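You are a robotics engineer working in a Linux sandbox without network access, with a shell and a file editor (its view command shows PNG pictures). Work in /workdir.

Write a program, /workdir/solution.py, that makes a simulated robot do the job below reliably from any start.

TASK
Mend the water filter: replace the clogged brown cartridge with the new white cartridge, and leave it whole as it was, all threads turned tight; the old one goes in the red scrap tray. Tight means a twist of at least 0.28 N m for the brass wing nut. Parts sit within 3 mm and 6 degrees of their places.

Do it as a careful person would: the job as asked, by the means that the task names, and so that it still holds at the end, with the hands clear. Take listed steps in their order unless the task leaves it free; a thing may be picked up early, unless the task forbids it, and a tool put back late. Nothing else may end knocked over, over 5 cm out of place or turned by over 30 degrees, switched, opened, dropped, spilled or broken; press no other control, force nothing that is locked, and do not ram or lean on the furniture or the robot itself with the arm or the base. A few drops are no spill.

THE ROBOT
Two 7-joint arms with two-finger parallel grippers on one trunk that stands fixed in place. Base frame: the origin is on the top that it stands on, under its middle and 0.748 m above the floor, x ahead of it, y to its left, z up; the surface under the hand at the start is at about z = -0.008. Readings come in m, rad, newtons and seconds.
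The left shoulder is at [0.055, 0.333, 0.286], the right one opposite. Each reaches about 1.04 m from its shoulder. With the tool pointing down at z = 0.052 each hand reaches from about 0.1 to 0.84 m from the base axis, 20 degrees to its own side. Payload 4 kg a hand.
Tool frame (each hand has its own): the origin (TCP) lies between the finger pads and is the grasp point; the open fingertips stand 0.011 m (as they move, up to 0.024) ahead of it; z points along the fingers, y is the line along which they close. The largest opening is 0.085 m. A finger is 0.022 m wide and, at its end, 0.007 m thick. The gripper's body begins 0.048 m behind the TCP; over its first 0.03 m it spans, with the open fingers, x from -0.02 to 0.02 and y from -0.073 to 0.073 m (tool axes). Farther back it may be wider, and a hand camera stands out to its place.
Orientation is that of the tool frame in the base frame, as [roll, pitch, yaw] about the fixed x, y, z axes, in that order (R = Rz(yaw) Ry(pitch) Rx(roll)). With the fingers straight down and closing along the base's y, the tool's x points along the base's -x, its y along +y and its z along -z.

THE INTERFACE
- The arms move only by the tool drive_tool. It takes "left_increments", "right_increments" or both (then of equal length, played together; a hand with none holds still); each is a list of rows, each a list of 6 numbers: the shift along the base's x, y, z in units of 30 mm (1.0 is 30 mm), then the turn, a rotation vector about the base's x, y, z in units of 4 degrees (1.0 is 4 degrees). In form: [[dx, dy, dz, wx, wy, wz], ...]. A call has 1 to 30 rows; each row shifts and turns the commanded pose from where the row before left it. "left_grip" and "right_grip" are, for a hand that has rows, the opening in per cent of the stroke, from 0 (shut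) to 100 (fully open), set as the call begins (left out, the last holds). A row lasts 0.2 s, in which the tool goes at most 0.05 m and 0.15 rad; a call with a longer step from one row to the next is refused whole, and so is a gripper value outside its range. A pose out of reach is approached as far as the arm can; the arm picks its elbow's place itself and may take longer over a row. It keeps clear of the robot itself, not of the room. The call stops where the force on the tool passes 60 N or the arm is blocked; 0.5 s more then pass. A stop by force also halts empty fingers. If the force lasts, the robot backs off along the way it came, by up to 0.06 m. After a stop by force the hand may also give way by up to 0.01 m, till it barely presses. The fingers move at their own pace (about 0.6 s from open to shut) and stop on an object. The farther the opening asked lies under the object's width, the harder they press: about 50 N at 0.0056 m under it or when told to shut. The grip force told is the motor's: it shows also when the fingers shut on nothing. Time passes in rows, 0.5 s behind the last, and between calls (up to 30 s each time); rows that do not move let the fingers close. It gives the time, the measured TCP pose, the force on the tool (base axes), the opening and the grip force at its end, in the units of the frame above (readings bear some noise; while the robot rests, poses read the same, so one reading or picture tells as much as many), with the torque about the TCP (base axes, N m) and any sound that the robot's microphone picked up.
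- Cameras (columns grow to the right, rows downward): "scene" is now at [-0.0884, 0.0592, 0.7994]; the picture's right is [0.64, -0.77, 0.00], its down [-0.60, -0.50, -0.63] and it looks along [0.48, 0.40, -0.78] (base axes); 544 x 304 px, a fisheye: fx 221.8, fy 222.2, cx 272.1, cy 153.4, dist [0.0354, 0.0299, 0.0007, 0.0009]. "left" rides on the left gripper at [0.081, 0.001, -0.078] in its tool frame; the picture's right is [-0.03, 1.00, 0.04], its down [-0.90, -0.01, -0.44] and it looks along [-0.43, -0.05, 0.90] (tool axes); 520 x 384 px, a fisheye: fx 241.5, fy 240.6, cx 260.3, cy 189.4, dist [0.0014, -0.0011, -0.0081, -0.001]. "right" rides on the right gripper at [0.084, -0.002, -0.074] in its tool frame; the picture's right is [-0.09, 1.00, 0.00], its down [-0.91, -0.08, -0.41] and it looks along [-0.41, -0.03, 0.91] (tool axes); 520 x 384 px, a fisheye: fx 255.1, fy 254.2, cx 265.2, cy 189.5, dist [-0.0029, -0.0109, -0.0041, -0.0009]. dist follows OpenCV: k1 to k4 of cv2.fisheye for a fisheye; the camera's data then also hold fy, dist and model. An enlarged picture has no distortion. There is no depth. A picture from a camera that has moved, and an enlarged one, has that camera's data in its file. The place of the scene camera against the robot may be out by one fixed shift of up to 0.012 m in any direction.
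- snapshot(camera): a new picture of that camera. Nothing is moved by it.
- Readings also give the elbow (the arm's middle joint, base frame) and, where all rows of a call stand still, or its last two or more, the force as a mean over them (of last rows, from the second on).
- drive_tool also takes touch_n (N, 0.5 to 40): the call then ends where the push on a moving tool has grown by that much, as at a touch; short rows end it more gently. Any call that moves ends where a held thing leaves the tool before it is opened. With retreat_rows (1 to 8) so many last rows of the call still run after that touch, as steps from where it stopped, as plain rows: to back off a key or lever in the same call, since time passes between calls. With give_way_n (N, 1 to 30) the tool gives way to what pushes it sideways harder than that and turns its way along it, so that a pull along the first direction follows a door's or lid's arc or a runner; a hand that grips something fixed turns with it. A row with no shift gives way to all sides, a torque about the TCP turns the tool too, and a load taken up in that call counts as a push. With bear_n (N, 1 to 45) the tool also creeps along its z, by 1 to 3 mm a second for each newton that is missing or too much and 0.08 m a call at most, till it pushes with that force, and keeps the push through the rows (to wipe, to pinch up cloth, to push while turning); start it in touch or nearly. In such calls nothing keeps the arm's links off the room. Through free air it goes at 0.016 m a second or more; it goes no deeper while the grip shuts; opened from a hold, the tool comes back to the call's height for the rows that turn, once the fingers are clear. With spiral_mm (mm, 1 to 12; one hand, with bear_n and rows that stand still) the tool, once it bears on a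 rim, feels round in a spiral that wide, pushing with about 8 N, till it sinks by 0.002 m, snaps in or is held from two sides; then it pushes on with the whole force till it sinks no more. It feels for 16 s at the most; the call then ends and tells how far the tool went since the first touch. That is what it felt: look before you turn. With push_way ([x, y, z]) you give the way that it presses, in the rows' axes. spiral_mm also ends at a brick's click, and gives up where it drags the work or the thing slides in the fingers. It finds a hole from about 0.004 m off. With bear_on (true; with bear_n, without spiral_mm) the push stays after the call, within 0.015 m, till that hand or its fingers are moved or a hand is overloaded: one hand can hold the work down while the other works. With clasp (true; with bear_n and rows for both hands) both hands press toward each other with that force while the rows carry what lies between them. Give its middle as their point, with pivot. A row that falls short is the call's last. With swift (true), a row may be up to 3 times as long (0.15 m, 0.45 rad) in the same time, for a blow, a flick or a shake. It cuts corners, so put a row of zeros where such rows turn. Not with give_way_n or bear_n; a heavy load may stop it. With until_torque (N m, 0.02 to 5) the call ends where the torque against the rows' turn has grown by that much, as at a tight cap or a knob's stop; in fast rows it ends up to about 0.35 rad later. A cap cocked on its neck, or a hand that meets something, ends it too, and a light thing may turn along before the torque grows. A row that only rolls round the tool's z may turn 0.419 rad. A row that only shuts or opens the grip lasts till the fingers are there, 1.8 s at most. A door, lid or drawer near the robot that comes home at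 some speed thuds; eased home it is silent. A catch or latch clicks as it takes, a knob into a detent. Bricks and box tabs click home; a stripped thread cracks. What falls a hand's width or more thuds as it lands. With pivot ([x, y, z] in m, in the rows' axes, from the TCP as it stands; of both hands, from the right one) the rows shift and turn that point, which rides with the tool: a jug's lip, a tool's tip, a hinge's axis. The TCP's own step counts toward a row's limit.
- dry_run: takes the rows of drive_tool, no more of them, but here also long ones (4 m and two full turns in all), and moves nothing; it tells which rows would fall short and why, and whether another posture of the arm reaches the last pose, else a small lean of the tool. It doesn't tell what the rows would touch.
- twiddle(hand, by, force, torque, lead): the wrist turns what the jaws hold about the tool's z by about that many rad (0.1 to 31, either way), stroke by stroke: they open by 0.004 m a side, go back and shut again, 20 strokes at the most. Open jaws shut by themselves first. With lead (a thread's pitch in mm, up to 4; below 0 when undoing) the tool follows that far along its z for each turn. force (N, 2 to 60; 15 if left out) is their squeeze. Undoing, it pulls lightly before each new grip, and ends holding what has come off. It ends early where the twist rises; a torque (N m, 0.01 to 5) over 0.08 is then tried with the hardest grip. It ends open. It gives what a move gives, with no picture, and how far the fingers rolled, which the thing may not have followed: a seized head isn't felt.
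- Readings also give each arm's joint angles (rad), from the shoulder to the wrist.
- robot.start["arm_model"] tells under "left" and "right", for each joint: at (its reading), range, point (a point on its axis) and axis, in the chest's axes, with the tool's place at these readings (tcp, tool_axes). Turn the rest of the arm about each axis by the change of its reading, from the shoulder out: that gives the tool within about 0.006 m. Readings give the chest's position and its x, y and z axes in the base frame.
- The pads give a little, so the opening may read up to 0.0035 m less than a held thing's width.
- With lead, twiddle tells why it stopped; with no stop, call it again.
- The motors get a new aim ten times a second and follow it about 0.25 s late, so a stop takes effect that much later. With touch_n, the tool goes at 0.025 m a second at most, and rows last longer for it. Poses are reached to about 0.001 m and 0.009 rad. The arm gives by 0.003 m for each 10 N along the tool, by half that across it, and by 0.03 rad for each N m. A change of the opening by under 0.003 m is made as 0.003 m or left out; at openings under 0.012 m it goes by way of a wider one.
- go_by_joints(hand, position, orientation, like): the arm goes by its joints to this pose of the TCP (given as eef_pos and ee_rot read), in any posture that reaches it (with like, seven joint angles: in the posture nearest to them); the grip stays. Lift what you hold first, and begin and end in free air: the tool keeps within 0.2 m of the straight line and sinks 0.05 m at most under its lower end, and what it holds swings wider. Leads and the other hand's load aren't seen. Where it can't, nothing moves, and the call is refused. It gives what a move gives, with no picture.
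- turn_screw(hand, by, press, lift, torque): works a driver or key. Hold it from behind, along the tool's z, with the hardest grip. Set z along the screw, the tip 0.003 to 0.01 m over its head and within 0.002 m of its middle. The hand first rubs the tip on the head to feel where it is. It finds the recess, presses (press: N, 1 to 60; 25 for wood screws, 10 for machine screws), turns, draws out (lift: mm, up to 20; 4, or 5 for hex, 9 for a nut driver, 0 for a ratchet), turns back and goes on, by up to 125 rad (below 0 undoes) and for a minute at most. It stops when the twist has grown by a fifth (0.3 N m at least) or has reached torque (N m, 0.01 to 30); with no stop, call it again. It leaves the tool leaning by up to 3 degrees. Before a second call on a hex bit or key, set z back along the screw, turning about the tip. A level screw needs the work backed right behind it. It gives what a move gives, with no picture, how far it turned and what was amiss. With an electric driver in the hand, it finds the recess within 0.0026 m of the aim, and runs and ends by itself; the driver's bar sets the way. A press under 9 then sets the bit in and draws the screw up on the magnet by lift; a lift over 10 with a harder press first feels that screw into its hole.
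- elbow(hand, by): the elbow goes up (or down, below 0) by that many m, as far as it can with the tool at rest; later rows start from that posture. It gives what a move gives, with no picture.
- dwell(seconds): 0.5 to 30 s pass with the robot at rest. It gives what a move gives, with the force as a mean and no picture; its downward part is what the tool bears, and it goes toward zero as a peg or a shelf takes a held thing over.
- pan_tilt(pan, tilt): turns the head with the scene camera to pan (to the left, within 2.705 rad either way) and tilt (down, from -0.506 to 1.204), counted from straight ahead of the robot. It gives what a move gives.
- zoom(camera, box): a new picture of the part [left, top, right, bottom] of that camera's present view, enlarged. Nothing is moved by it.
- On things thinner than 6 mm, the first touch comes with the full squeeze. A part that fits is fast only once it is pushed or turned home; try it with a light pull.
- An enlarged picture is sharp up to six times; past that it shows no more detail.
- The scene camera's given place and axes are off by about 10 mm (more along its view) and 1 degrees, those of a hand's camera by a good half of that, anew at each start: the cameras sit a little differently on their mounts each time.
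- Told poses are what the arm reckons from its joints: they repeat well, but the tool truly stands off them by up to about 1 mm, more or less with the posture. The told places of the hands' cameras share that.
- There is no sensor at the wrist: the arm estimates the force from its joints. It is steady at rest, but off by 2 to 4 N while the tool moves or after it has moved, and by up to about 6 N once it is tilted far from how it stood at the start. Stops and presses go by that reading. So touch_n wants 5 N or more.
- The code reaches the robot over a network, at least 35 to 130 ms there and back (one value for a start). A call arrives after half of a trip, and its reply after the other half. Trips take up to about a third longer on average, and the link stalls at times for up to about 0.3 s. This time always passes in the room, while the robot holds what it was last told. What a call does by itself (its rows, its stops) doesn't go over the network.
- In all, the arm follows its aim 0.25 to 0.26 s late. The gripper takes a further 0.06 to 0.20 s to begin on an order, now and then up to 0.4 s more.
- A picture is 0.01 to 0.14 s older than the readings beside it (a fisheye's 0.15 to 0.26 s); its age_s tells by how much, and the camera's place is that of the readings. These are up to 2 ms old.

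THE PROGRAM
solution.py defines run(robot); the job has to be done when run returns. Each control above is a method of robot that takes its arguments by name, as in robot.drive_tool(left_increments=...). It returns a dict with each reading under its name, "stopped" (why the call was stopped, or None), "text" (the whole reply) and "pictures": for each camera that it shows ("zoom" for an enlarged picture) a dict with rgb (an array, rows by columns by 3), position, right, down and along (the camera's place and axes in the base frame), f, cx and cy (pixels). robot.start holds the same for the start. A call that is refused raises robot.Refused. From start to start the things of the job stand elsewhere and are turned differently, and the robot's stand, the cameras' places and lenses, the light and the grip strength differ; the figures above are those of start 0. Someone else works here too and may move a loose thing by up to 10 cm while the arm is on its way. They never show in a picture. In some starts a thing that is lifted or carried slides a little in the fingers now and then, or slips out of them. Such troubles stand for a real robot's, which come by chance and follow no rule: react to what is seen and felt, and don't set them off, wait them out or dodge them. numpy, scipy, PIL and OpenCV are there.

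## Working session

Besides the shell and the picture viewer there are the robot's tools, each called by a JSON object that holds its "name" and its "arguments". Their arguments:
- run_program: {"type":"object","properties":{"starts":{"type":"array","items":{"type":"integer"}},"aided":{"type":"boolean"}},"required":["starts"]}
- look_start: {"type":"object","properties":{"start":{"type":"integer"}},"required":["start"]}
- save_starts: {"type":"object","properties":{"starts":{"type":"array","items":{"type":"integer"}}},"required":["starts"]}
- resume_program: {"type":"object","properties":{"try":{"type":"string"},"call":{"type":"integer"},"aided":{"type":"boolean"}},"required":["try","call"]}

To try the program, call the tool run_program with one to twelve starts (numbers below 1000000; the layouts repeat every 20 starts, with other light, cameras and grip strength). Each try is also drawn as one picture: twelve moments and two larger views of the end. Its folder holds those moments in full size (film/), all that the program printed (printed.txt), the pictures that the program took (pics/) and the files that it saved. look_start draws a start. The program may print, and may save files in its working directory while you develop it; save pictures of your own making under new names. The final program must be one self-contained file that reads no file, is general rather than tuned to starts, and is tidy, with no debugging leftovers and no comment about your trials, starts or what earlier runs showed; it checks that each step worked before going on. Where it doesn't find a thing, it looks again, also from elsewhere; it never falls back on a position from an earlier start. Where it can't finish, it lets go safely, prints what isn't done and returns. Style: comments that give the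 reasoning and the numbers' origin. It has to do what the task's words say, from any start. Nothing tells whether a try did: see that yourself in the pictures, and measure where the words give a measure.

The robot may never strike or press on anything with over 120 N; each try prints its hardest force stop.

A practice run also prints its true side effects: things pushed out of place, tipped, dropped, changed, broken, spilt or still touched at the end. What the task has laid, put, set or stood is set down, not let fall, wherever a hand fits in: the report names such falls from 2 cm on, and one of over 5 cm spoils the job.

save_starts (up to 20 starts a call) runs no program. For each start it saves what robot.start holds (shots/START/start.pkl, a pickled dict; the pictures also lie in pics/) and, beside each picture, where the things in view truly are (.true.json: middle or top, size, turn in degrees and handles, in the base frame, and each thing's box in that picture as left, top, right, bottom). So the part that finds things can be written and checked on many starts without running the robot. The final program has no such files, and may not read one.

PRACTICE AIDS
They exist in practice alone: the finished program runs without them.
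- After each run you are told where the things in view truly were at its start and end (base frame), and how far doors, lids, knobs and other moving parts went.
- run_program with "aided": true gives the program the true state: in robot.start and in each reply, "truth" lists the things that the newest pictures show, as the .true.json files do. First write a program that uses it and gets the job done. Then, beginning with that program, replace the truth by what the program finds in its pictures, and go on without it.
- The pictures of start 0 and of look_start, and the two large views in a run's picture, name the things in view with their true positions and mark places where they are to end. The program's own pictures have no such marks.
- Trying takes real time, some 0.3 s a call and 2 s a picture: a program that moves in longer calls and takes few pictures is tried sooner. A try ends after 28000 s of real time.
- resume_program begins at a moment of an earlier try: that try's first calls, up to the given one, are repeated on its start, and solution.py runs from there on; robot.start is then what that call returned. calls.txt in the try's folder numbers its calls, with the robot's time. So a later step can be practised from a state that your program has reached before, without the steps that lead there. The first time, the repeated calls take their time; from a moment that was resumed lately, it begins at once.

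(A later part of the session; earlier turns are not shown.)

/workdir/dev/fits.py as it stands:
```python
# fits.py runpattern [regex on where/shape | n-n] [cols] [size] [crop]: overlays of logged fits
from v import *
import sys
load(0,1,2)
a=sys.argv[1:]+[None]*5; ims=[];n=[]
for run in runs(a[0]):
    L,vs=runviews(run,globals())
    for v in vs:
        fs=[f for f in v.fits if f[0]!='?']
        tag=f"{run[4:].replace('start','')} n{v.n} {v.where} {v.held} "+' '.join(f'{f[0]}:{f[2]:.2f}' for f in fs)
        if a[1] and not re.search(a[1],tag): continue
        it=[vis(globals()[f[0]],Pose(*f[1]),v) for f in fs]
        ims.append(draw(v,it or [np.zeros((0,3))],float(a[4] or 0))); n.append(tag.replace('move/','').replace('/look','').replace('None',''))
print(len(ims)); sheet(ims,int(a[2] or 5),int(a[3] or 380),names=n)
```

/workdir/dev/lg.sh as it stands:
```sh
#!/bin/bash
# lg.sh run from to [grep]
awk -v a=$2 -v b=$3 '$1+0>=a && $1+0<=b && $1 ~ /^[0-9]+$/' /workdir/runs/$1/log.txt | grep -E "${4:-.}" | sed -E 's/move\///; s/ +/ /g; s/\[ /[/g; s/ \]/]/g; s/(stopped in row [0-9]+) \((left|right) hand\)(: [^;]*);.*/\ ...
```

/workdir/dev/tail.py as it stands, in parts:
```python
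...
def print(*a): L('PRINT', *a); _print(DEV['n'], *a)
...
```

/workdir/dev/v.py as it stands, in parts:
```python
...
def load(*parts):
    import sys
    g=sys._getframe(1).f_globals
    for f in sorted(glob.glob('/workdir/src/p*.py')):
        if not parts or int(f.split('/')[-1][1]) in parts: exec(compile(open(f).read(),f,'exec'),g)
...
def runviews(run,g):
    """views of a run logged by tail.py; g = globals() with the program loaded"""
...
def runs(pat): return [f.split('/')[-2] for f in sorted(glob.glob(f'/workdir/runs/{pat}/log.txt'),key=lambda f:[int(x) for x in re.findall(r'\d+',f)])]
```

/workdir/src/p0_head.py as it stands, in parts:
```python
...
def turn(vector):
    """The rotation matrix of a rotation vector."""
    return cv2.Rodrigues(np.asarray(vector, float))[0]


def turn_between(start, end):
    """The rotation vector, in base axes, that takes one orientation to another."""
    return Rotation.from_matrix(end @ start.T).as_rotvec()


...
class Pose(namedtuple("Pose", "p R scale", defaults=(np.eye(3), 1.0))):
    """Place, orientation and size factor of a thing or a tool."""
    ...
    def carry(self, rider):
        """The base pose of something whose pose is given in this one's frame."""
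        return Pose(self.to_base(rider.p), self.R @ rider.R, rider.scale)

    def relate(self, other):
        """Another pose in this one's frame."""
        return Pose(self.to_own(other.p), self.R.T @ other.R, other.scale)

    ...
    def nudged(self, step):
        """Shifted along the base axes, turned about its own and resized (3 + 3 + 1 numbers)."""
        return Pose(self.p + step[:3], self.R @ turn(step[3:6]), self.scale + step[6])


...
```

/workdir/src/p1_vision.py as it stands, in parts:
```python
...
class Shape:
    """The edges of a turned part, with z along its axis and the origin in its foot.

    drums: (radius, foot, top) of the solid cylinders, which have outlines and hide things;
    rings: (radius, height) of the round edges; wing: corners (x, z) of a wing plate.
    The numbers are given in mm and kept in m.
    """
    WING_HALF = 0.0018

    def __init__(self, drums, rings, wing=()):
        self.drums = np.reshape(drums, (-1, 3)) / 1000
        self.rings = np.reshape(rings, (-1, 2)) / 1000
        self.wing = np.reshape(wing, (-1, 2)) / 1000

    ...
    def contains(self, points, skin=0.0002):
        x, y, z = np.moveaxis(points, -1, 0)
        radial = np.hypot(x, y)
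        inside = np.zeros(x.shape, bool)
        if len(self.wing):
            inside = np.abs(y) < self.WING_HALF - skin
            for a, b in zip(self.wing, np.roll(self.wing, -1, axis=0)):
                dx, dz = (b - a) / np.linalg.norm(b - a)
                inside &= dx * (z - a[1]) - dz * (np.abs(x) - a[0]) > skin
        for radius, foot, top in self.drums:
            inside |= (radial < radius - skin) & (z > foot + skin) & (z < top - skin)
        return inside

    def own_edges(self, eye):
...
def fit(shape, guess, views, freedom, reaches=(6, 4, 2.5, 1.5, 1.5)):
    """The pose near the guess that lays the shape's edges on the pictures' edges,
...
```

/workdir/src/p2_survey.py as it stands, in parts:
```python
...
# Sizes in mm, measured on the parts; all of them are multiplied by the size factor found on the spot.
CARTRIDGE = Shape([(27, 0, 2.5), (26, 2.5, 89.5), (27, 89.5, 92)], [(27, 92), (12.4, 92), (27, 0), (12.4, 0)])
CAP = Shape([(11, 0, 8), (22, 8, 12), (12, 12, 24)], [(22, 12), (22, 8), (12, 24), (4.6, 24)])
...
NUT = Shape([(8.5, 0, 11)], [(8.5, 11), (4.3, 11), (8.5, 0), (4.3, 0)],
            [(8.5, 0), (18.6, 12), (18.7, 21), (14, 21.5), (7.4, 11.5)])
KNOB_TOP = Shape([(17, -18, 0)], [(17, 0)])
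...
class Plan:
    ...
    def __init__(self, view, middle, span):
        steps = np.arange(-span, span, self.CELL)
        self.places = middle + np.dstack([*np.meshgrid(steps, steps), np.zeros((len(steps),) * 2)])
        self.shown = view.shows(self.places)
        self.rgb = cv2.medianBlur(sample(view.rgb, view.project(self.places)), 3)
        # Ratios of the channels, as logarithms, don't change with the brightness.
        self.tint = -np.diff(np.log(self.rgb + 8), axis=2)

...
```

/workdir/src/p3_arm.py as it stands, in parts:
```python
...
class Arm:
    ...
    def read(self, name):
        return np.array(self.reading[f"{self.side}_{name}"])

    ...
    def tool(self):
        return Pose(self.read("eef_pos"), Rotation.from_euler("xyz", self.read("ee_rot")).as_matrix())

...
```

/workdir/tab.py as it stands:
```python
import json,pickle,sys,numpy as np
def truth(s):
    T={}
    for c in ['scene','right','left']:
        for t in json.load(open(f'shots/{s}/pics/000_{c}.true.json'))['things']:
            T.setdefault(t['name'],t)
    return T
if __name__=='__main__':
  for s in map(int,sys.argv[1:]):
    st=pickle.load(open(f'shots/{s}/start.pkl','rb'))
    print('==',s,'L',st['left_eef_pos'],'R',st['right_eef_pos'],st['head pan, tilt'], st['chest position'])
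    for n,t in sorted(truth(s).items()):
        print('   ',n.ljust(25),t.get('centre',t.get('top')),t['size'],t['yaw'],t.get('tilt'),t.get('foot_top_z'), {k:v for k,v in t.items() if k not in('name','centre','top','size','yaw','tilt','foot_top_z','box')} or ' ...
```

```bash
cd /workdir && python tab.py 0 1 2 3 4 5 6 7 8 9 10 11 12 13 14 15 16 17 18 19 | cut -c1-220; ls runs/017_start100 runs/017_start100/film; cat runs/017_start100/printed.txt
```

```text
== 0 L [0.3204, 0.4392, 0.4276] R [0.3742, 0.0377, 0.3453] [0.691, 0.892] [0.0001, 0.0001, 0.2858]
    black sealing cap         [0.37, 0.236, 0.131] [0.043, 0.043, 0.024] -146.0 0 [0.119, 0.142] 
    bore scrap                [0.589, 0.36, -0.004] [0.165, 0.123] -140.0 None None 
    brass wing nut            [0.37, 0.236, 0.18] [0.037, 0.017, 0.022] -146.0 0 [0.169, 0.19] 
    clear filter dome         [0.37, 0.236, 0.103] [0.08, 0.08, 0.132] -146.0 0 [0.036, 0.169] 
    clogged brown cartridge   [0.37, 0.236, 0.082] [0.053, 0.053, 0.09] -146.0 0 [0.036, 0.127] 
    leaflet                   [0.498, -0.083, 0.119] [0.4, 0.184, 0.253] -162.0 0 [-0.008, 0.245] 
    white cartridge           [0.13, 0.24, 0.037] [0.053, 0.053, 0.09] 86.0 0 [-0.008, 0.083] 
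== 1 L [0.3663, 0.0872, 0.4175] R [0.3149, -0.2049, 0.4261] [-0.093, 1.012] [0.0, 0.0001, 0.2859]
    black sealing cap         [0.299, -0.041, 0.131] [0.043, 0.043, 0.024] -91.0 0 [0.119, 0.143] 
    bore scrap                [0.297, 0.209, -0.004] [0.147, 0.133] -87.0 None None 
    brass wing nut            [0.299, -0.041, 0.18] [0.038, 0.017, 0.022] -91.0 0 [0.169, 0.191] 
    clear filter dome         [0.299, -0.041, 0.102] [0.08, 0.08, 0.133] -91.0 0 [0.036, 0.169] 
    clogged brown cartridge   [0.299, -0.041, 0.081] [0.053, 0.053, 0.091] -91.0 0 [0.036, 0.127] 
    leaflet                   [0.579, -0.007, 0.124] [0.42, 0.193, 0.265] -105.0 0 [-0.008, 0.257] 
    red scrap tray            [0.297, 0.209, 0.007] [0.153, 0.139, 0.03] -87.0 0 [-0.008, 0.022] 
    white cartridge           [0.292, -0.2, 0.037] [0.053, 0.053, 0.091] -159.0 0 [-0.008, 0.082] 
== 2 L [0.4289, 0.1644, 0.3604] R [0.3388, -0.1632, 0.474] [0.23, 0.817] [-0.0001, 0.0001, 0.2858]
    black sealing cap         [0.289, -0.019, 0.14] [0.047, 0.047, 0.026] -87.0 0 [0.127, 0.153] 
    bore scrap                [0.292, 0.235, -0.006] [0.15, 0.128] -80.0 None None 
    brass wing nut            [0.289, -0.019, 0.195] [0.04, 0.018, 0.023] -61.0 0 [0.183, 0.206] 
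    clear filter dome         [0.289, -0.019, 0.11] [0.086, 0.086, 0.143] -87.0 0 [0.038, 0.181] 
    clogged brown cartridge   [0.289, -0.019, 0.087] [0.057, 0.057, 0.098] -87.0 0 [0.038, 0.136] 
    leaflet                   [0.504, 0.001, 0.127] [0.435, 0.199, 0.275] -95.0 0 [-0.01, 0.265] 
    red scrap tray            [0.292, 0.235, 0.006] [0.156, 0.135, 0.032] -80.0 0 [-0.01, 0.022] 
    white cartridge           [0.285, -0.23, 0.039] [0.057, 0.057, 0.098] -70.0 0 [-0.01, 0.088] 
== 3 L [0.3735, 0.0455, 0.4678] R [0.3076, -0.2161, 0.4801] [-0.443, 1.03] [-0.0001, -0.0, 0.2857]
    black sealing cap         [0.322, -0.114, 0.138] [0.045, 0.045, 0.025] -79.0 0 [0.126, 0.15] 
    bore scrap                [0.267, 0.151, -0.002] [0.159, 0.122] -82.0 None None 
    brass wing nut            [0.322, -0.114, 0.19] [0.039, 0.017, 0.022] 180.0 0 [0.179, 0.201] 
    clear filter dome         [0.322, -0.114, 0.109] [0.083, 0.083, 0.138] -79.0 0 [0.04, 0.178] 
    clogged brown cartridge   [0.322, -0.114, 0.087] [0.055, 0.055, 0.094] -79.0 0 [0.04, 0.134] 
    white cartridge           [0.207, -0.174, 0.041] [0.055, 0.055, 0.094] 147.0 0 [-0.006, 0.088] 
== 4 L [0.4154, 0.5247, 0.3867] R [0.3763, 0.0074, 0.4079] [0.977, 1.201] [-0.0001, -0.0, 0.2858]
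    black sealing cap         [0.336, 0.176, 0.123] [0.041, 0.041, 0.022] -138.0 0 [0.112, 0.134] 
    bore scrap                [0.521, 0.346, -0.003] [0.144, 0.117] -120.0 None None 
    brass wing nut            [0.336, 0.176, 0.169] [0.035, 0.016, 0.02] -138.0 0 [0.159, 0.179] 
    clear filter dome         [0.336, 0.176, 0.096] [0.075, 0.075, 0.125] -138.0 0 [0.034, 0.159] 
    clogged brown cartridge   [0.336, 0.176, 0.077] [0.05, 0.05, 0.085] -138.0 0 [0.034, 0.119] 
    leaflet                   [0.594, -0.025, 0.131] [0.438, 0.201, 0.277] -126.0 0 [-0.008, 0.269] 
    red scrap tray            [0.521, 0.346, 0.008] [0.149, 0.122, 0.032] -120.0 0 [-0.008, 0.024] 
    white cartridge           [0.171, 0.064, 0.035] [0.05, 0.05, 0.085] 52.0 0 [-0.008, 0.078] 
== 5 L [0.3462, 0.149, 0.4093] R [0.3267, -0.1864, 0.3848] [-0.079, 1.126] [0.0001, -0.0, 0.2858]
    black sealing cap         [0.259, -0.026, 0.133] [0.043, 0.043, 0.024] -101.0 0 [0.121, 0.144] 
    bore scrap                [0.327, 0.232, -0.002] [0.149, 0.134] -84.0 None None 
    brass wing nut            [0.259, -0.026, 0.182] [0.037, 0.017, 0.022] -101.0 0 [0.171, 0.192] 
    clear filter dome         [0.259, -0.026, 0.105] [0.079, 0.079, 0.132] -101.0 0 [0.038, 0.171] 
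    clogged brown cartridge   [0.259, -0.026, 0.084] [0.053, 0.053, 0.09] -101.0 0 [0.038, 0.129] 
    leaflet                   [0.564, -0.125, 0.125] [0.414, 0.19, 0.262] -92.0 0 [-0.006, 0.256] 
    red scrap tray            [0.327, 0.232, 0.009] [0.155, 0.14, 0.029] -84.0 0 [-0.006, 0.023] 
    white cartridge           [0.184, -0.228, 0.039] [0.053, 0.053, 0.09] -156.0 0 [-0.006, 0.085] 
== 6 L [0.3695, 0.2739, 0.3803] R [0.3691, -0.07, 0.3507] [0.661, 1.028] [0.0001, -0.0, 0.2857]
    black sealing cap         [0.503, 0.077, 0.135] [0.044, 0.044, 0.024] -177.0 0 [0.123, 0.147] 
    bore scrap                [0.753, 0.087, -0.002] [0.145, 0.124] 165.0 None None 
    brass wing nut            [0.503, 0.077, 0.186] [0.038, 0.017, 0.022] -41.0 0 [0.175, 0.197] 
    clear filter dome         [0.503, 0.077, 0.106] [0.081, 0.081, 0.135] -177.0 0 [0.039, 0.174] 
    clogged brown cartridge   [0.503, 0.077, 0.085] [0.054, 0.054, 0.092] -177.0 0 [0.039, 0.131] 
    leaflet                   [0.431, -0.188, 0.123] [0.408, 0.187, 0.258] -167.0 0 [-0.006, 0.252] 
    white cartridge           [0.416, 0.196, 0.04] [0.054, 0.054, 0.092] -158.0 0 [-0.006, 0.086] 
== 7 L [0.3618, 0.103, 0.4246] R [0.3029, -0.2225, 0.4627] [0.602, 1.201] [0.0, 0.0, 0.2858]
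    black sealing cap         [0.238, -0.056, 0.147] [0.047, 0.047, 0.026] -87.0 0 [0.134, 0.159] 
    bore scrap                [0.195, 0.206, 0.001] [0.158, 0.127] -74.0 None None 
    brass wing nut            [0.238, -0.056, 0.202] [0.04, 0.018, 0.023] 134.0 0 [0.19, 0.213] 
    clear filter dome         [0.238, -0.056, 0.116] [0.086, 0.086, 0.143] -87.0 0 [0.044, 0.188] 
    clogged brown cartridge   [0.238, -0.056, 0.093] [0.057, 0.057, 0.098] -87.0 0 [0.044, 0.142] 
    leaflet                   [0.574, -0.082, 0.137] [0.446, 0.204, 0.281] -90.0 0 [-0.003, 0.278] 
    white cartridge           [0.212, -0.2, 0.045] [0.057, 0.057, 0.098] -61.0 0 [-0.003, 0.094] 
== 8 L [0.3655, 0.0896, 0.4436] R [0.3713, -0.2716, 0.3748] [0.054, 1.033] [-0.0001, -0.0001, 0.286]
    black sealing cap         [0.266, -0.088, 0.131] [0.042, 0.042, 0.023] -89.0 0 [0.12, 0.142] 
    bore scrap                [0.243, 0.188, 0.001] [0.146, 0.12] -72.0 None None 
    brass wing nut            [0.266, -0.088, 0.179] [0.036, 0.016, 0.021] -142.0 0 [0.169, 0.19] 
    clear filter dome         [0.266, -0.088, 0.104] [0.077, 0.077, 0.128] -89.0 0 [0.04, 0.168] 
    clogged brown cartridge   [0.266, -0.088, 0.084] [0.051, 0.051, 0.087] -89.0 0 [0.04, 0.127] 
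    leaflet                   [0.535, -0.042, 0.129] [0.416, 0.191, 0.263] -101.0 0 [-0.003, 0.26] 
    white cartridge           [0.065, -0.219, 0.041] [0.051, 0.051, 0.087] 16.0 0 [-0.003, 0.085] 
== 9 L [0.4238, 0.176, 0.3739] R [0.3351, -0.1707, 0.4342] [-0.003, 1.164] [-0.0001, 0.0, 0.286]
    black sealing cap         [0.22, -0.027, 0.135] [0.044, 0.044, 0.024] -89.0 0 [0.123, 0.147] 
    bore scrap                [0.228, 0.217, -0.001] [0.146, 0.125] -105.0 None None 
    brass wing nut            [0.22, -0.027, 0.186] [0.038, 0.017, 0.022] 93.0 0 [0.175, 0.197] 
    clear filter dome         [0.22, -0.027, 0.107] [0.08, 0.08, 0.134] -89.0 0 [0.04, 0.173] 
    clogged brown cartridge   [0.22, -0.027, 0.085] [0.054, 0.054, 0.091] -89.0 0 [0.04, 0.131] 
    leaflet                   [0.517, -0.105, 0.135] [0.441, 0.202, 0.279] -92.0 0 [-0.005, 0.274] 
    red scrap tray            [0.228, 0.217, 0.011] [0.152, 0.131, 0.031] -105.0 0 [-0.005, 0.026] 
    white cartridge           [0.242, -0.169, 0.041] [0.054, 0.054, 0.091] -115.0 0 [-0.005, 0.086] 
== 10 L [0.3598, 0.109, 0.3971] R [0.3301, -0.18, 0.3871] [0.447, 1.201] [0.0002, -0.0001, 0.2858]
    black sealing cap         [0.31, -0.037, 0.125] [0.042, 0.042, 0.023] -85.0 0 [0.113, 0.136] 
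    bore scrap                [0.308, 0.205, -0.006] [0.145, 0.13] -82.0 None None 
    brass wing nut            [0.31, -0.037, 0.172] [0.036, 0.016, 0.021] -85.0 0 [0.162, 0.183] 
    clear filter dome         [0.31, -0.037, 0.098] [0.077, 0.077, 0.129] -85.0 0 [0.033, 0.162] 
    clogged brown cartridge   [0.31, -0.037, 0.077] [0.052, 0.052, 0.088] -85.0 0 [0.033, 0.121] 
    leaflet                   [0.616, -0.13, 0.119] [0.406, 0.186, 0.257] -105.0 0 [-0.01, 0.247] 
    red scrap tray            [0.308, 0.205, 0.006] [0.151, 0.136, 0.031] -82.0 0 [-0.01, 0.021] 
    white cartridge           [0.287, -0.232, 0.034] [0.052, 0.052, 0.088] 127.0 0 [-0.01, 0.078] 
== 11 L [0.3346, 0.1712, 0.4032] R [0.4106, -0.205, 0.3798] [-0.309, 1.201] [0.0002, 0.0, 0.2856]
    black sealing cap         [0.573, 0.001, 0.14] [0.045, 0.045, 0.024] -179.0 0 [0.128, 0.152] 
    bore scrap                [0.844, 0.028, 0.0] [0.165, 0.124] 172.0 None None 
    brass wing nut            [0.573, 0.001, 0.191] [0.039, 0.017, 0.022] -17.0 0 [0.18, 0.202] 
    clear filter dome         [0.573, 0.001, 0.111] [0.082, 0.082, 0.137] -179.0 0 [0.042, 0.179] 
    clogged brown cartridge   [0.573, 0.001, 0.089] [0.055, 0.055, 0.094] -179.0 0 [0.042, 0.136] 
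    leaflet                   [0.535, -0.294, 0.138] [0.448, 0.206, 0.283] -180.0 0 [-0.003, 0.28] 
    white cartridge           [0.426, -0.011, 0.043] [0.055, 0.055, 0.094] -75.0 0 [-0.003, 0.09] 
== 12 L [0.4543, 0.0706, 0.3792] R [0.3631, -0.2819, 0.4024] [-0.227, 1.145] [-0.0, 0.0003, 0.2857]
    black sealing cap         [0.279, -0.071, 0.128] [0.041, 0.041, 0.023] -87.0 0 [0.116, 0.139] 
    bore scrap                [0.241, 0.178, -0.001] [0.161, 0.118] -74.0 None None 
    brass wing nut            [0.279, -0.071, 0.176] [0.036, 0.016, 0.021] 13.0 0 [0.166, 0.186] 
    clear filter dome         [0.279, -0.071, 0.101] [0.076, 0.076, 0.127] -87.0 0 [0.037, 0.164] 
    clogged brown cartridge   [0.279, -0.071, 0.081] [0.051, 0.051, 0.087] -87.0 0 [0.037, 0.124] 
    leaflet                   [0.556, -0.158, 0.121] [0.397, 0.182, 0.251] -92.0 0 [-0.005, 0.246] 
    red scrap tray            [0.241, 0.178, 0.01] [0.167, 0.124, 0.03] -74.0 0 [-0.005, 0.025] 
    white cartridge           [0.342, -0.228, 0.038] [0.051, 0.051, 0.087] -58.0 0 [-0.005, 0.082] 
== 13 L [0.2897, 0.3571, 0.4785] R [0.3693, 0.0721, 0.4093] [0.812, 1.201] [-0.0002, 0.0001, 0.2858]
    black sealing cap         [0.362, 0.185, 0.14] [0.046, 0.046, 0.025] -148.0 0 [0.127, 0.152] 
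    bore scrap                [0.573, 0.321, -0.004] [0.154, 0.122] -164.0 None None 
    brass wing nut            [0.362, 0.185, 0.192] [0.04, 0.018, 0.023] -148.0 0 [0.18, 0.203] 
    clear filter dome         [0.362, 0.185, 0.11] [0.085, 0.085, 0.141] -148.0 0 [0.039, 0.18] 
    clogged brown cartridge   [0.362, 0.185, 0.087] [0.056, 0.056, 0.096] -148.0 0 [0.039, 0.136] 
    leaflet                   [0.513, -0.048, 0.127] [0.425, 0.195, 0.268] -138.0 0 [-0.008, 0.261] 
    white cartridge           [0.329, 0.35, 0.04] [0.056, 0.056, 0.096] -88.0 0 [-0.008, 0.088] 
== 14 L [0.3523, 0.1333, 0.3977] R [0.4219, -0.1828, 0.3647] [-0.546, 1.201] [-0.0, -0.0001, 0.2858]
    black sealing cap         [0.319, -0.022, 0.144] [0.047, 0.047, 0.026] -85.0 0 [0.131, 0.157] 
    bore scrap                [0.319, 0.252, -0.002] [0.163, 0.119] -91.0 None None 
    brass wing nut            [0.319, -0.022, 0.198] [0.041, 0.018, 0.024] -85.0 0 [0.186, 0.209] 
    clear filter dome         [0.319, -0.022, 0.114] [0.087, 0.087, 0.144] -85.0 0 [0.042, 0.186] 
    clogged brown cartridge   [0.319, -0.022, 0.091] [0.058, 0.058, 0.098] -85.0 0 [0.042, 0.14] 
    leaflet                   [0.671, -0.049, 0.117] [0.392, 0.18, 0.248] -100.0 0 [-0.006, 0.241] 
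    red scrap tray            [0.319, 0.252, 0.009] [0.169, 0.124, 0.03] -91.0 0 [-0.006, 0.024] 
    white cartridge           [0.137, -0.234, 0.043] [0.058, 0.058, 0.098] -63.0 0 [-0.006, 0.092] 
== 15 L [0.3597, 0.1099, 0.3679] R [0.3972, -0.2317, 0.3679] [0.426, 1.201] [-0.0002, -0.0, 0.2858]
    black sealing cap         [0.289, -0.018, 0.148] [0.047, 0.047, 0.025] -85.0 0 [0.136, 0.161] 
    bore scrap                [0.272, 0.254, 0.003] [0.161, 0.127] -89.0 None None 
    brass wing nut            [0.289, -0.018, 0.201] [0.04, 0.018, 0.023] -1.0 0 [0.19, 0.213] 
    clear filter dome         [0.289, -0.018, 0.118] [0.086, 0.086, 0.143] -85.0 0 [0.047, 0.189] 
    clogged brown cartridge   [0.289, -0.018, 0.095] [0.057, 0.057, 0.097] -85.0 0 [0.047, 0.144] 
    leaflet                   [0.57, -0.067, 0.138] [0.44, 0.202, 0.278] -88.0 0 [-0.001, 0.277] 
    red scrap tray            [0.272, 0.254, 0.013] [0.167, 0.133, 0.029] -89.0 0 [-0.001, 0.028] 
    white cartridge           [0.353, -0.289, 0.048] [0.057, 0.057, 0.097] -16.0 0 [-0.001, 0.096] 
== 16 L [0.3282, 0.182, 0.3942] R [0.3542, -0.1271, 0.4474] [0.368, 0.977] [0.0, -0.0001, 0.2858]
    black sealing cap         [0.463, 0.026, 0.136] [0.044, 0.044, 0.024] -176.0 0 [0.124, 0.148] 
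    bore scrap                [0.701, 0.05, -0.002] [0.166, 0.127] -164.0 None None 
    brass wing nut            [0.463, 0.026, 0.186] [0.038, 0.017, 0.022] -176.0 0 [0.175, 0.197] 
    clear filter dome         [0.463, 0.026, 0.107] [0.081, 0.081, 0.135] -176.0 0 [0.04, 0.175] 
    clogged brown cartridge   [0.463, 0.026, 0.086] [0.054, 0.054, 0.092] -176.0 0 [0.04, 0.132] 
    leaflet                   [0.396, -0.328, 0.132] [0.434, 0.199, 0.274] -164.0 0 [-0.005, 0.269] 
    white cartridge           [0.442, 0.114, 0.041] [0.054, 0.054, 0.092] -83.0 0 [-0.005, 0.087] 
== 17 L [0.3621, 0.1007, 0.3768] R [0.3522, -0.1316, 0.4611] [0.621, 0.899] [0.0001, 0.0, 0.2859]
    black sealing cap         [0.267, -0.024, 0.13] [0.042, 0.042, 0.023] -76.0 0 [0.118, 0.141] 
    bore scrap                [0.199, 0.219, -0.001] [0.166, 0.121] -76.0 None None 
    brass wing nut            [0.267, -0.024, 0.177] [0.036, 0.016, 0.021] -76.0 0 [0.167, 0.188] 
    clear filter dome         [0.267, -0.024, 0.102] [0.077, 0.077, 0.129] -76.0 0 [0.038, 0.167] 
    clogged brown cartridge   [0.267, -0.024, 0.082] [0.052, 0.052, 0.088] -76.0 0 [0.038, 0.126] 
    leaflet                   [0.516, 0.117, 0.137] [0.449, 0.206, 0.283] -66.0 0 [-0.005, 0.279] 
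    red scrap tray            [0.199, 0.219, 0.011] [0.172, 0.127, 0.031] -76.0 0 [-0.005, 0.027] 
    white cartridge           [0.302, -0.213, 0.039] [0.052, 0.052, 0.088] -28.0 0 [-0.005, 0.083] 
== 18 L [0.3696, 0.07, 0.4433] R [0.2971, -0.2307, 0.4166] [0.497, 1.201] [0.0001, -0.0001, 0.2857]
    black sealing cap         [0.259, -0.096, 0.123] [0.041, 0.041, 0.022] -87.0 0 [0.112, 0.134] 
    bore scrap                [0.253, 0.15, -0.003] [0.163, 0.12] -68.0 None None 
    brass wing nut            [0.259, -0.096, 0.169] [0.035, 0.016, 0.02] -87.0 0 [0.159, 0.179] 
    clear filter dome         [0.259, -0.096, 0.097] [0.075, 0.075, 0.125] -87.0 0 [0.035, 0.159] 
    clogged brown cartridge   [0.259, -0.096, 0.077] [0.05, 0.05, 0.085] -87.0 0 [0.035, 0.12] 
    white cartridge           [0.386, -0.195, 0.035] [0.05, 0.05, 0.085] 106.0 0 [-0.007, 0.078] 
== 19 L [0.3239, 0.1914, 0.4375] R [0.4288, -0.1666, 0.3598] [0.075, 1.011] [0.0001, 0.0001, 0.2858]
    black sealing cap         [0.443, 0.076, 0.126] [0.042, 0.042, 0.023] -168.0 0 [0.115, 0.138] 
    bore scrap                [0.67, 0.141, -0.003] [0.166, 0.131] 178.0 None None 
    brass wing nut            [0.443, 0.076, 0.174] [0.036, 0.016, 0.021] -168.0 0 [0.163, 0.184] 
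    clear filter dome         [0.443, 0.076, 0.099] [0.077, 0.077, 0.128] -168.0 0 [0.036, 0.163] 
    clogged brown cartridge   [0.443, 0.076, 0.079] [0.051, 0.051, 0.087] -168.0 0 [0.036, 0.123] 
    leaflet                   [0.596, -0.284, 0.117] [0.393, 0.18, 0.248] -164.0 0 [-0.007, 0.241] 
    white cartridge           [0.436, -0.092, 0.036] [0.051, 0.051, 0.087] -162.0 0 [-0.007, 0.08] 
runs/017_start100:
calls.txt
film
film.png
log.pkl
log.txt
pics
printed.txt
solution.py

runs/017_start100/film:
00_0s.png
01_24s.png
02_51s.png
03_69s.png
04_88s.png
05_112s.png
06_135s.png
07_172s.png
08_209s.png
09_251s.png
10_310s.png
11_358s.png
168 Trying again: the left arm stopped: stopped in row 4 (left hand): the held thing left the tool; the 
187 Trying again: the left arm stopped: stopped in row 10 (left hand): the held thing left the tool; the
207 Trying again: the left arm stopped: stopped (left hand): the held thing left the tool; the commanded
211 ^^^^^^^^^^
  File "solution.py", line 1006, in move
    raise Mishap(f"the {part.name} is not {goal}")
<run_path>.Mishap: the cap is not on the table

end 211 357.8
```

```bash
cd /workdir && python - <<'E'
import re
s=open('src/p0_head.py').read()
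s=s.replace('''"""Shifted along the base axes, turned about its own and resized (3 + 3 + 1 numbers)."""
        return Pose(self.p + step[:3], self.R @ turn(step[3:6]), self.scale + step[6])''','''"""Shifted, turned and resized (3 + 3 + 1 numbers)."""
        return Pose(self.p + step[:3], turn(step[3:6]) @ self.R, self.scale + step[6])''')
open('src/p0_head.py','w').write(s)
E
cat > dev/hold1.py <<'E'
from v import *
import sys,time,collections
load(0,1,2)
res=collections.defaultdict(list)
for run in runs(sys.argv[1]):
    L,vs=runviews(run,globals())
    for v in vs:
        if 'check_hold' not in v.where: continue
        name,pose,share,guess=v.fits[0]; shape=globals()[name]
        g=v.tool.relate(Pose(*guess)); v.camera=v.tool.relate(v.camera); v.tool=Pose(np.zeros(3))
        t=time.time()
        p,s=fit(shape,g,[v],np.array([.003,.0005,.003,0,.1,.3*(name=='NUT')]),(12,8,5,3,2,1.5))
        piv=np.degrees(turn_between(g.R,p.R))
        res[v.held].append([*( (p.p-g.p)*1000),piv[1],piv[2],share,s])
        if abs(piv[1])>1.5: print(run,v.n,v.held,np.round(res[v.held][-1],2))
        v._rgb=None
for k,r in res.items():
    r=np.array(r); print(k,len(r),'median',np.round(np.median(r,0),2),'mad',np.round(1.5*np.median(abs(r-np.median(r,0)),0),2),'min share',r[:,-1].min().round(2))
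print(time.time()-t)
E
cd dev && python hold1.py '017_*'; cd ..; dev/lg.sh 017_start109 168 190 | cut -c1-170; dev/lg.sh 017_start100 205 211
```

```text
017_start105 222 new cartridge [ 2.35 -0.05  2.6   2.15  0.    0.89  0.82]
017_start106 226 old cartridge [1.88 0.01 1.34 1.5  0.   0.85 0.85]
017_start106 260 new cartridge [ 3.31  0.01  3.36  2.85 -0.    0.85  0.89]
017_start108 227 new cartridge [ 2.8   0.01  2.66  2.73 -0.    0.79  0.81]
017_start109 177 old cartridge [12.71  0.08 -0.36  4.92 -0.    0.15  0.19]
017_start110 233 new cartridge [ 5.31  0.08  0.73  3.34 -0.    0.9   0.73]
wing nut 18 median [-0.26  0.02  1.68  0.08 -0.28  0.82  0.83] mad [0.57 0.08 1.35 0.57 0.54 0.05 0.05] min share 0.71
dome 25 median [ 0.3  -0.02 -0.05  0.21 -0.    0.84  0.84] mad [0.73 0.03 0.51 0.19 0.   0.05 0.03] min share 0.73
cap 18 median [-0.06 -0.   -0.29  0.07  0.    0.93  0.93] mad [0.19 0.05 0.73 0.32 0.   0.03 0.03] min share 0.78
old cartridge 12 median [ 1.39 -0.01  0.17  0.44 -0.    0.86  0.86] mad [2.09 0.12 0.88 0.9  0.   0.11 0.11] min share 0.16
new cartridge 9 median [ 0.85  0.01  0.6   0.37 -0.    0.89  0.82] mad [2.1  0.06 1.46 0.72 0.   0.08 0.11] min share 0.73
0.023161649703979492
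168 take/move r [220.8 -27. 147.7] F [0 1 -2] T 0.04 w 51.6 held[-19 0 27] tilt0 yaw-74 
169 set_down/overlook/travel/rise/move r [220.7 -26.7 292.4] F [-1 2 -2] T 0.04 w 51.6 held[-19 0 27] tilt0 yaw-74 
170 set_down/overlook/travel/swing r [193.4 59.8 292.4] F [-2 1 -2] T -0.36 w 51.6 held[-20 1 23] tilt13 yaw-76 
171 set_down/overlook/look r [192.3 60.1 292.1] F [-2 1 -2] T -0.33 w 51.6 held[-19 1 23] tilt13 yaw-76 
173 set_down/bring/travel/swing r [229.3 216.9 292.2] F [-2 1 -1] T -0.31 w 51.6 held[-19 0 24] tilt14 yaw-76 
174 set_down/lower/move r [229. 217.6 145.] F [-2 1 0] T -0.23 w 51.6 held[-20 1 23] tilt13 yaw-76 
175 set_down/lower/move r [228.8 217.7 115.9] F [-1 1 -2] T -0.12 w 51.6 held[-19 1 23] tilt13 yaw-76 
176 set_down/line_up/check_hold/look r [228.6 217.5 115.8] F [-1 1 -2] T -0.12 w 51.6 held[-19 1 23] tilt13 yaw-76 
177 FIT check_hold CARTRIDGE [230.5 216.7 43.2] d [2. -0.4 4.3] tilt 0.0 s 0.982 share 0.15
177 PRINT Trying again: the old cartridge sits badly in the fingers
178 recover r [228.6 217.5 115.9] F [-1 1 -2] T -0.12 w 51.6 held[-19 1 23] tilt13 yaw-76 
179 set_down/overlook/travel/rise/move r [229.1 216.9 291.4] F [0 0 -1] T -0.48 w 51.6 held[-19 0 24] tilt14 yaw-76 
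180 set_down/overlook/travel/swing r [179.6 57. 292.1] F [-2 1 -1] T -0.41 w 51.6 held[-20 0 23] tilt13 yaw-75 
181 set_down/overlook/look r [179.6 57.1 292.] F [-2 1 -1] T -0.41 w 51.6 held[-20 0 23] tilt13 yaw-75 
183 set_down/bring/travel/swing r [228.2 216.3 291.8] F [-1 1 -2] T -0.2 w 51.6 held[-19 1 23] tilt14 yaw-76 
184 set_down/lower/move r [228.8 216.4 144.6] F [-2 1 -1] T -0.32 w 51.6 held[-20 0 24] tilt13 yaw-76 
185 set_down/lower/move r [229.1 216.8 115.6] F [-2 0 -1] T -0.22 w 51.6 held[-19 0 24] tilt13 yaw-76 
186 set_down/line_up/check_hold/look r [229.2 216.8 116.] F [-2 0 -1] T -0.23 w 51.6 held[-19 0 23] tilt13 yaw-76 
187 FIT check_hold CARTRIDGE [230.9 216.7 43.7] d [2. 0.2 4.5] tilt 0.0 s 0.982 share 0.17
187 PRINT Trying again: the old cartridge sits badly in the fingers
188 recover r [229.2 216.8 115.9] F [-2 0 -1] T -0.22 w 51.6 held[-19 0 23] tilt13 yaw-76 
189 set_down/overlook/travel/rise/move r [229.3 216.2 291.6] F [-2 1 -2] T -0.44 w 51.6 held[-19 0 24] tilt14 yaw-76 
190 set_down/overlook/travel/swing r [179.2 55.7 291.9] F [-3 2 -1] T -0.69 w 51.6 held[-21 1 26] tilt9 yaw-75 
205 take/move l [315.2 63.8 60.8] F [0 0 0] T -0.05 w 23.2 held[0 1 27] tilt0 yaw-53 
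206 set_down/overlook/travel/rise/move l [314.7 64.7 249.7] F [1 1 0] T -0.07 w 23.2 held[0 1 27] tilt0 yaw-53 
207 set_down/overlook/travel/swing l [257.8 124.1 272.3] F [0 1 0] T -0.02 w 0.0 held[-54 2 263] tilt153 yaw-61 heard: thud stopped (left hand): the held thing left the tool; the commanded p
207 PRINT Trying again: the left arm stopped: stopped (left hand): the held thing left the tool; the commanded
208 recover l [257.8 124. 272.2] F [0 1 0] T -0.03 w 0.0 held[-65 11 268] tilt180 yaw-70 
209 recover/grip l [257.8 124. 272.2] F [0 1 0] T -0.02 w 58.0 
210 recover/look l [257.8 124. 272.2] F [0 1 0] T -0.01 w 58.0 
211 Traceback (most recent call last):
211 PRINT ^^^^^^^^^^
```

```bash
cd /workdir/dev && python fits.py '017_*' 'check_hold.*cartridge' 6 320 && echo ok
```

```text
21
ok
```

View /workdir/pics/m.png

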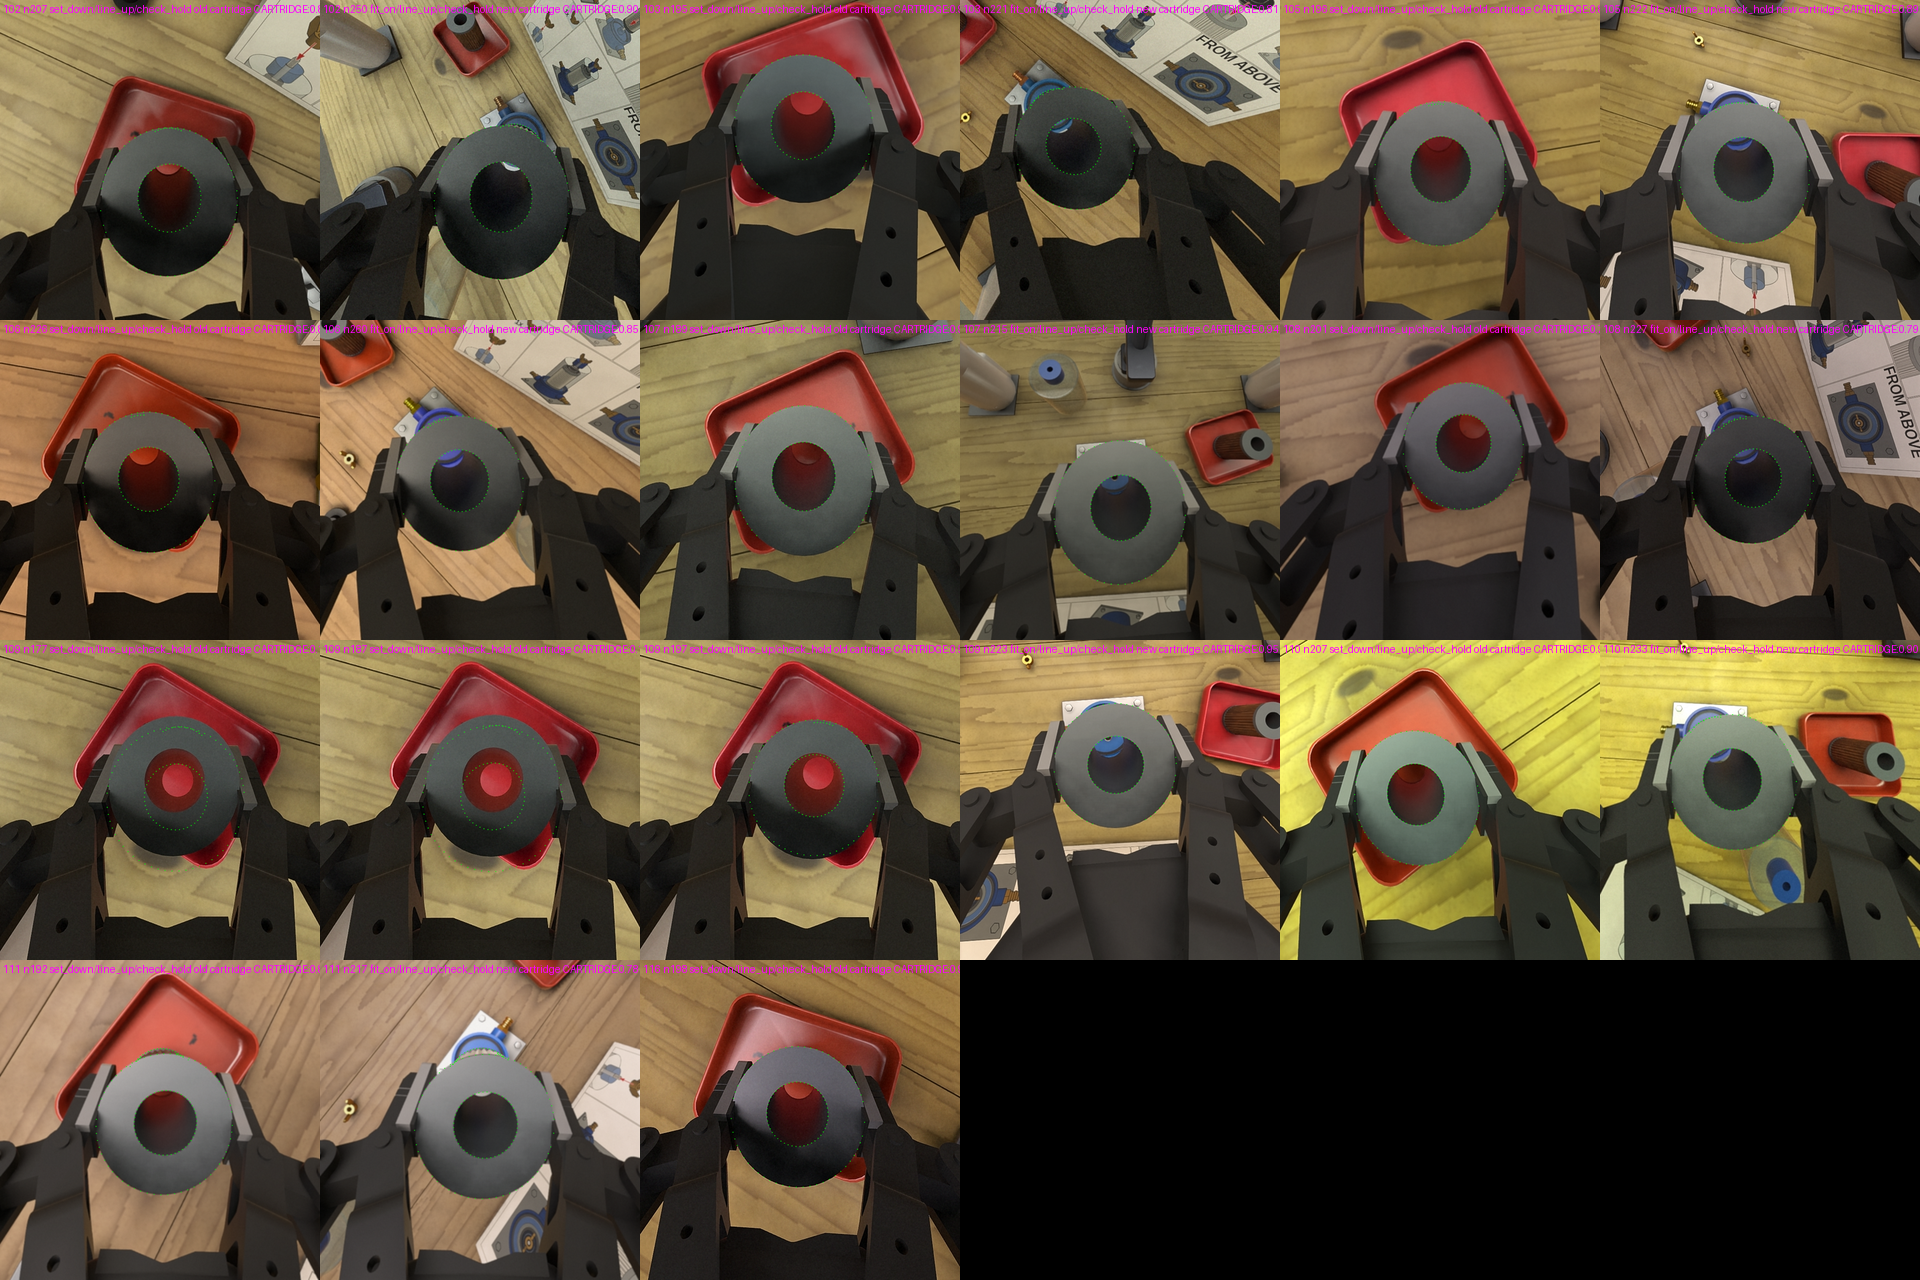

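```bash
cd /workdir && python - <<'E'
s=open('src/p1_vision.py').read()
s=s.replace('''    rings: (radius, height) of the round edges; wing: corners (x, z) of a wing plate.
    The numbers''','''    rings: (radius, height) of the round edges; bore: the radius of the hole through it;
    wing: corners (x, z) of a wing plate. The numbers''')
s=s.replace('''    def __init__(self, drums, rings, wing=()):
''','''    def __init__(self, drums, rings, bore=0, wing=()):
        self.bore = bore / 1000
''')
s=s.replace('''(z < top - skin)
        return inside
''','''(z < top - skin)
        return inside & (radial > self.bore + skin)
''')
open('src/p1_vision.py','w').write(s)
s=open('src/p2_survey.py').read()
s=s.replace("(27, 0), (12.4, 0)])","(27, 0), (12.4, 0)], 12.4)").replace("            [(8.5, 0), (18.6","            wing=[(8.5, 0), (18.6")
open('src/p2_survey.py','w').write(s)
E
cat > dev/hold1.py <<'E'
from v import *
import sys,time,collections
load(0,1,2)
res=collections.defaultdict(list); ims=[];n=[]
for run in runs(sys.argv[1]):
    L,vs=runviews(run,globals())
    for v in vs:
        if 'check_hold' not in v.where: continue
        name,pose,share,guess=v.fits[0]; shape=globals()[name]
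        if name!='CARTRIDGE': continue
        g=v.tool.relate(Pose(*guess)); v.camera=v.tool.relate(v.camera); v.tool=Pose(np.zeros(3))
        t=time.time()
        fr=np.array([.003,.0005,.003,0,.1,.3*(name=='NUT')])
        p,s=fit(shape,g,[v],fr,(12,8,5,3,2,1.5))
        out=[]
        for a in np.linspace(-.3,.3,13):
            for dz in (0,.005):
                G=Pose(-dz*g.R[:,2],turn([0,a,0])).carry(g)
                out.append(fit(shape,G,[v],fr,(12,8,5,3,2,1.5)))
        p2,s2=max(out,key=lambda f:f[1])
        print(run,v.n,v.held,v.truth[{'old cartridge': 'clogged brown cartridge', 'new cartridge': 'white cartridge'}[v.held]]['tilt'],round(share,2),'|',np.round((p.p-g.p)*1000,1),np.degrees(turn_between(g.R,p.R))[1].round(1),round(s,2),'|',np.round((p2.p-g.p)*1000,1),np.degrees(turn_between(g.R,p2.R))[1].round(1),round(s2,2))
        v._rgb=None
print(time.time()-t)
E
cd dev && python hold1.py '017_*'
```

```text
017_start102 207 old cartridge 0 0.82 | [-1.3 -0.  -0.3] 0.3 0.84 | [-1.2 -0.  -0.3] 0.4 0.84
017_start102 250 new cartridge 0 0.9 | [-0.6 -0.1  0.1] -0.1 0.87 | [-0.6 -0.1  0.1] -0.1 0.88
017_start103 195 old cartridge 0 0.93 | [ 0.9  0.1 -0.5] -0.1 0.92 | [ 0.9  0.1 -0.5] -0.1 0.92
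017_start103 221 new cartridge 0 0.81 | [-0.6  0.   0.5] -0.2 0.82 | [-0.7  0.1  0.6] -0.2 0.82
017_start105 196 old cartridge 0 0.88 | [-0.2 -0.3  0.3] 0.3 0.85 | [-0.2 -0.3  0.3] 0.3 0.85
017_start105 222 new cartridge 0 0.89 | [-0.6 -0.   1.3] 0.1 0.85 | [-0.6 -0.   1.3] 0.1 0.86
017_start106 226 old cartridge 0 0.85 | [-0.6  0.   0.3] -0.2 0.86 | [-0.6  0.   0.3] -0.2 0.86
017_start106 260 new cartridge 0 0.85 | [-0.8  0.1  1.7] 0.1 0.82 | [-0.8  0.1  1.7] 0.1 0.82
017_start107 189 old cartridge 0 0.96 | [ 0.8 -0.2 -0.5] 0.2 0.88 | [ 0.8 -0.2 -0.5] 0.2 0.89
017_start107 215 new cartridge 1 0.94 | [0.6 0.2 0. ] 0.1 0.84 | [ 0.6  0.2 -0. ] 0.1 0.84
017_start108 201 old cartridge 4 0.78 | [-2.9 -0.2 -3. ] -3.8 0.92 | [-3.  -0.2 -3.1] -3.8 0.92
017_start108 227 new cartridge 0 0.79 | [-0.7  0.1  1.2] 0.3 0.81 | [-0.7  0.1  1.2] 0.3 0.81
017_start109 177 old cartridge 13 0.15 | [ 7.7  0.1 -1.8] 2.0 0.13 | [-9.6  0.1 -9.9] -13.4 0.96
017_start109 187 old cartridge 13 0.17 | [ 2.   0.2 -3.6] -1.4 0.15 | [-9.6  0.1 -9.9] -13.4 0.96
017_start109 197 old cartridge 9 0.56 | [-3.4  0.  -1.4] -5.1 0.65 | [-8.1  0.  -5.1] -9.1 0.95
017_start109 223 new cartridge 0 0.95 | [-0.5 -0.  -1.4] 0.0 0.89 | [-0.5 -0.  -1.4] 0.0 0.89
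017_start110 207 old cartridge 0 0.96 | [-0.8 -0.1  0.1] -0.9 0.9 | [-0.8 -0.1  0.1] -0.9 0.9
017_start110 233 new cartridge 0 0.9 | [ 0.7  0.2 -1.1] 0.2 0.87 | [ 0.7  0.2 -1.1] 0.2 0.87
017_start111 192 old cartridge 0 0.89 | [ 0.3 -0.1  0.8] 0.2 0.81 | [-1.2 -0.1  0.2] -0.7 0.84
017_start111 217 new cartridge 0 0.78 | [ 0.1  0.  -0.5] 0.1 0.74 | [ 0.1  0.  -0.4] 0.1 0.74
017_start116 198 old cartridge 0 0.91 | [-0.3  0.  -0.3] -0.2 0.9 | [-0.3  0.  -0.2] -0.2 0.91
0.34094810485839844
```

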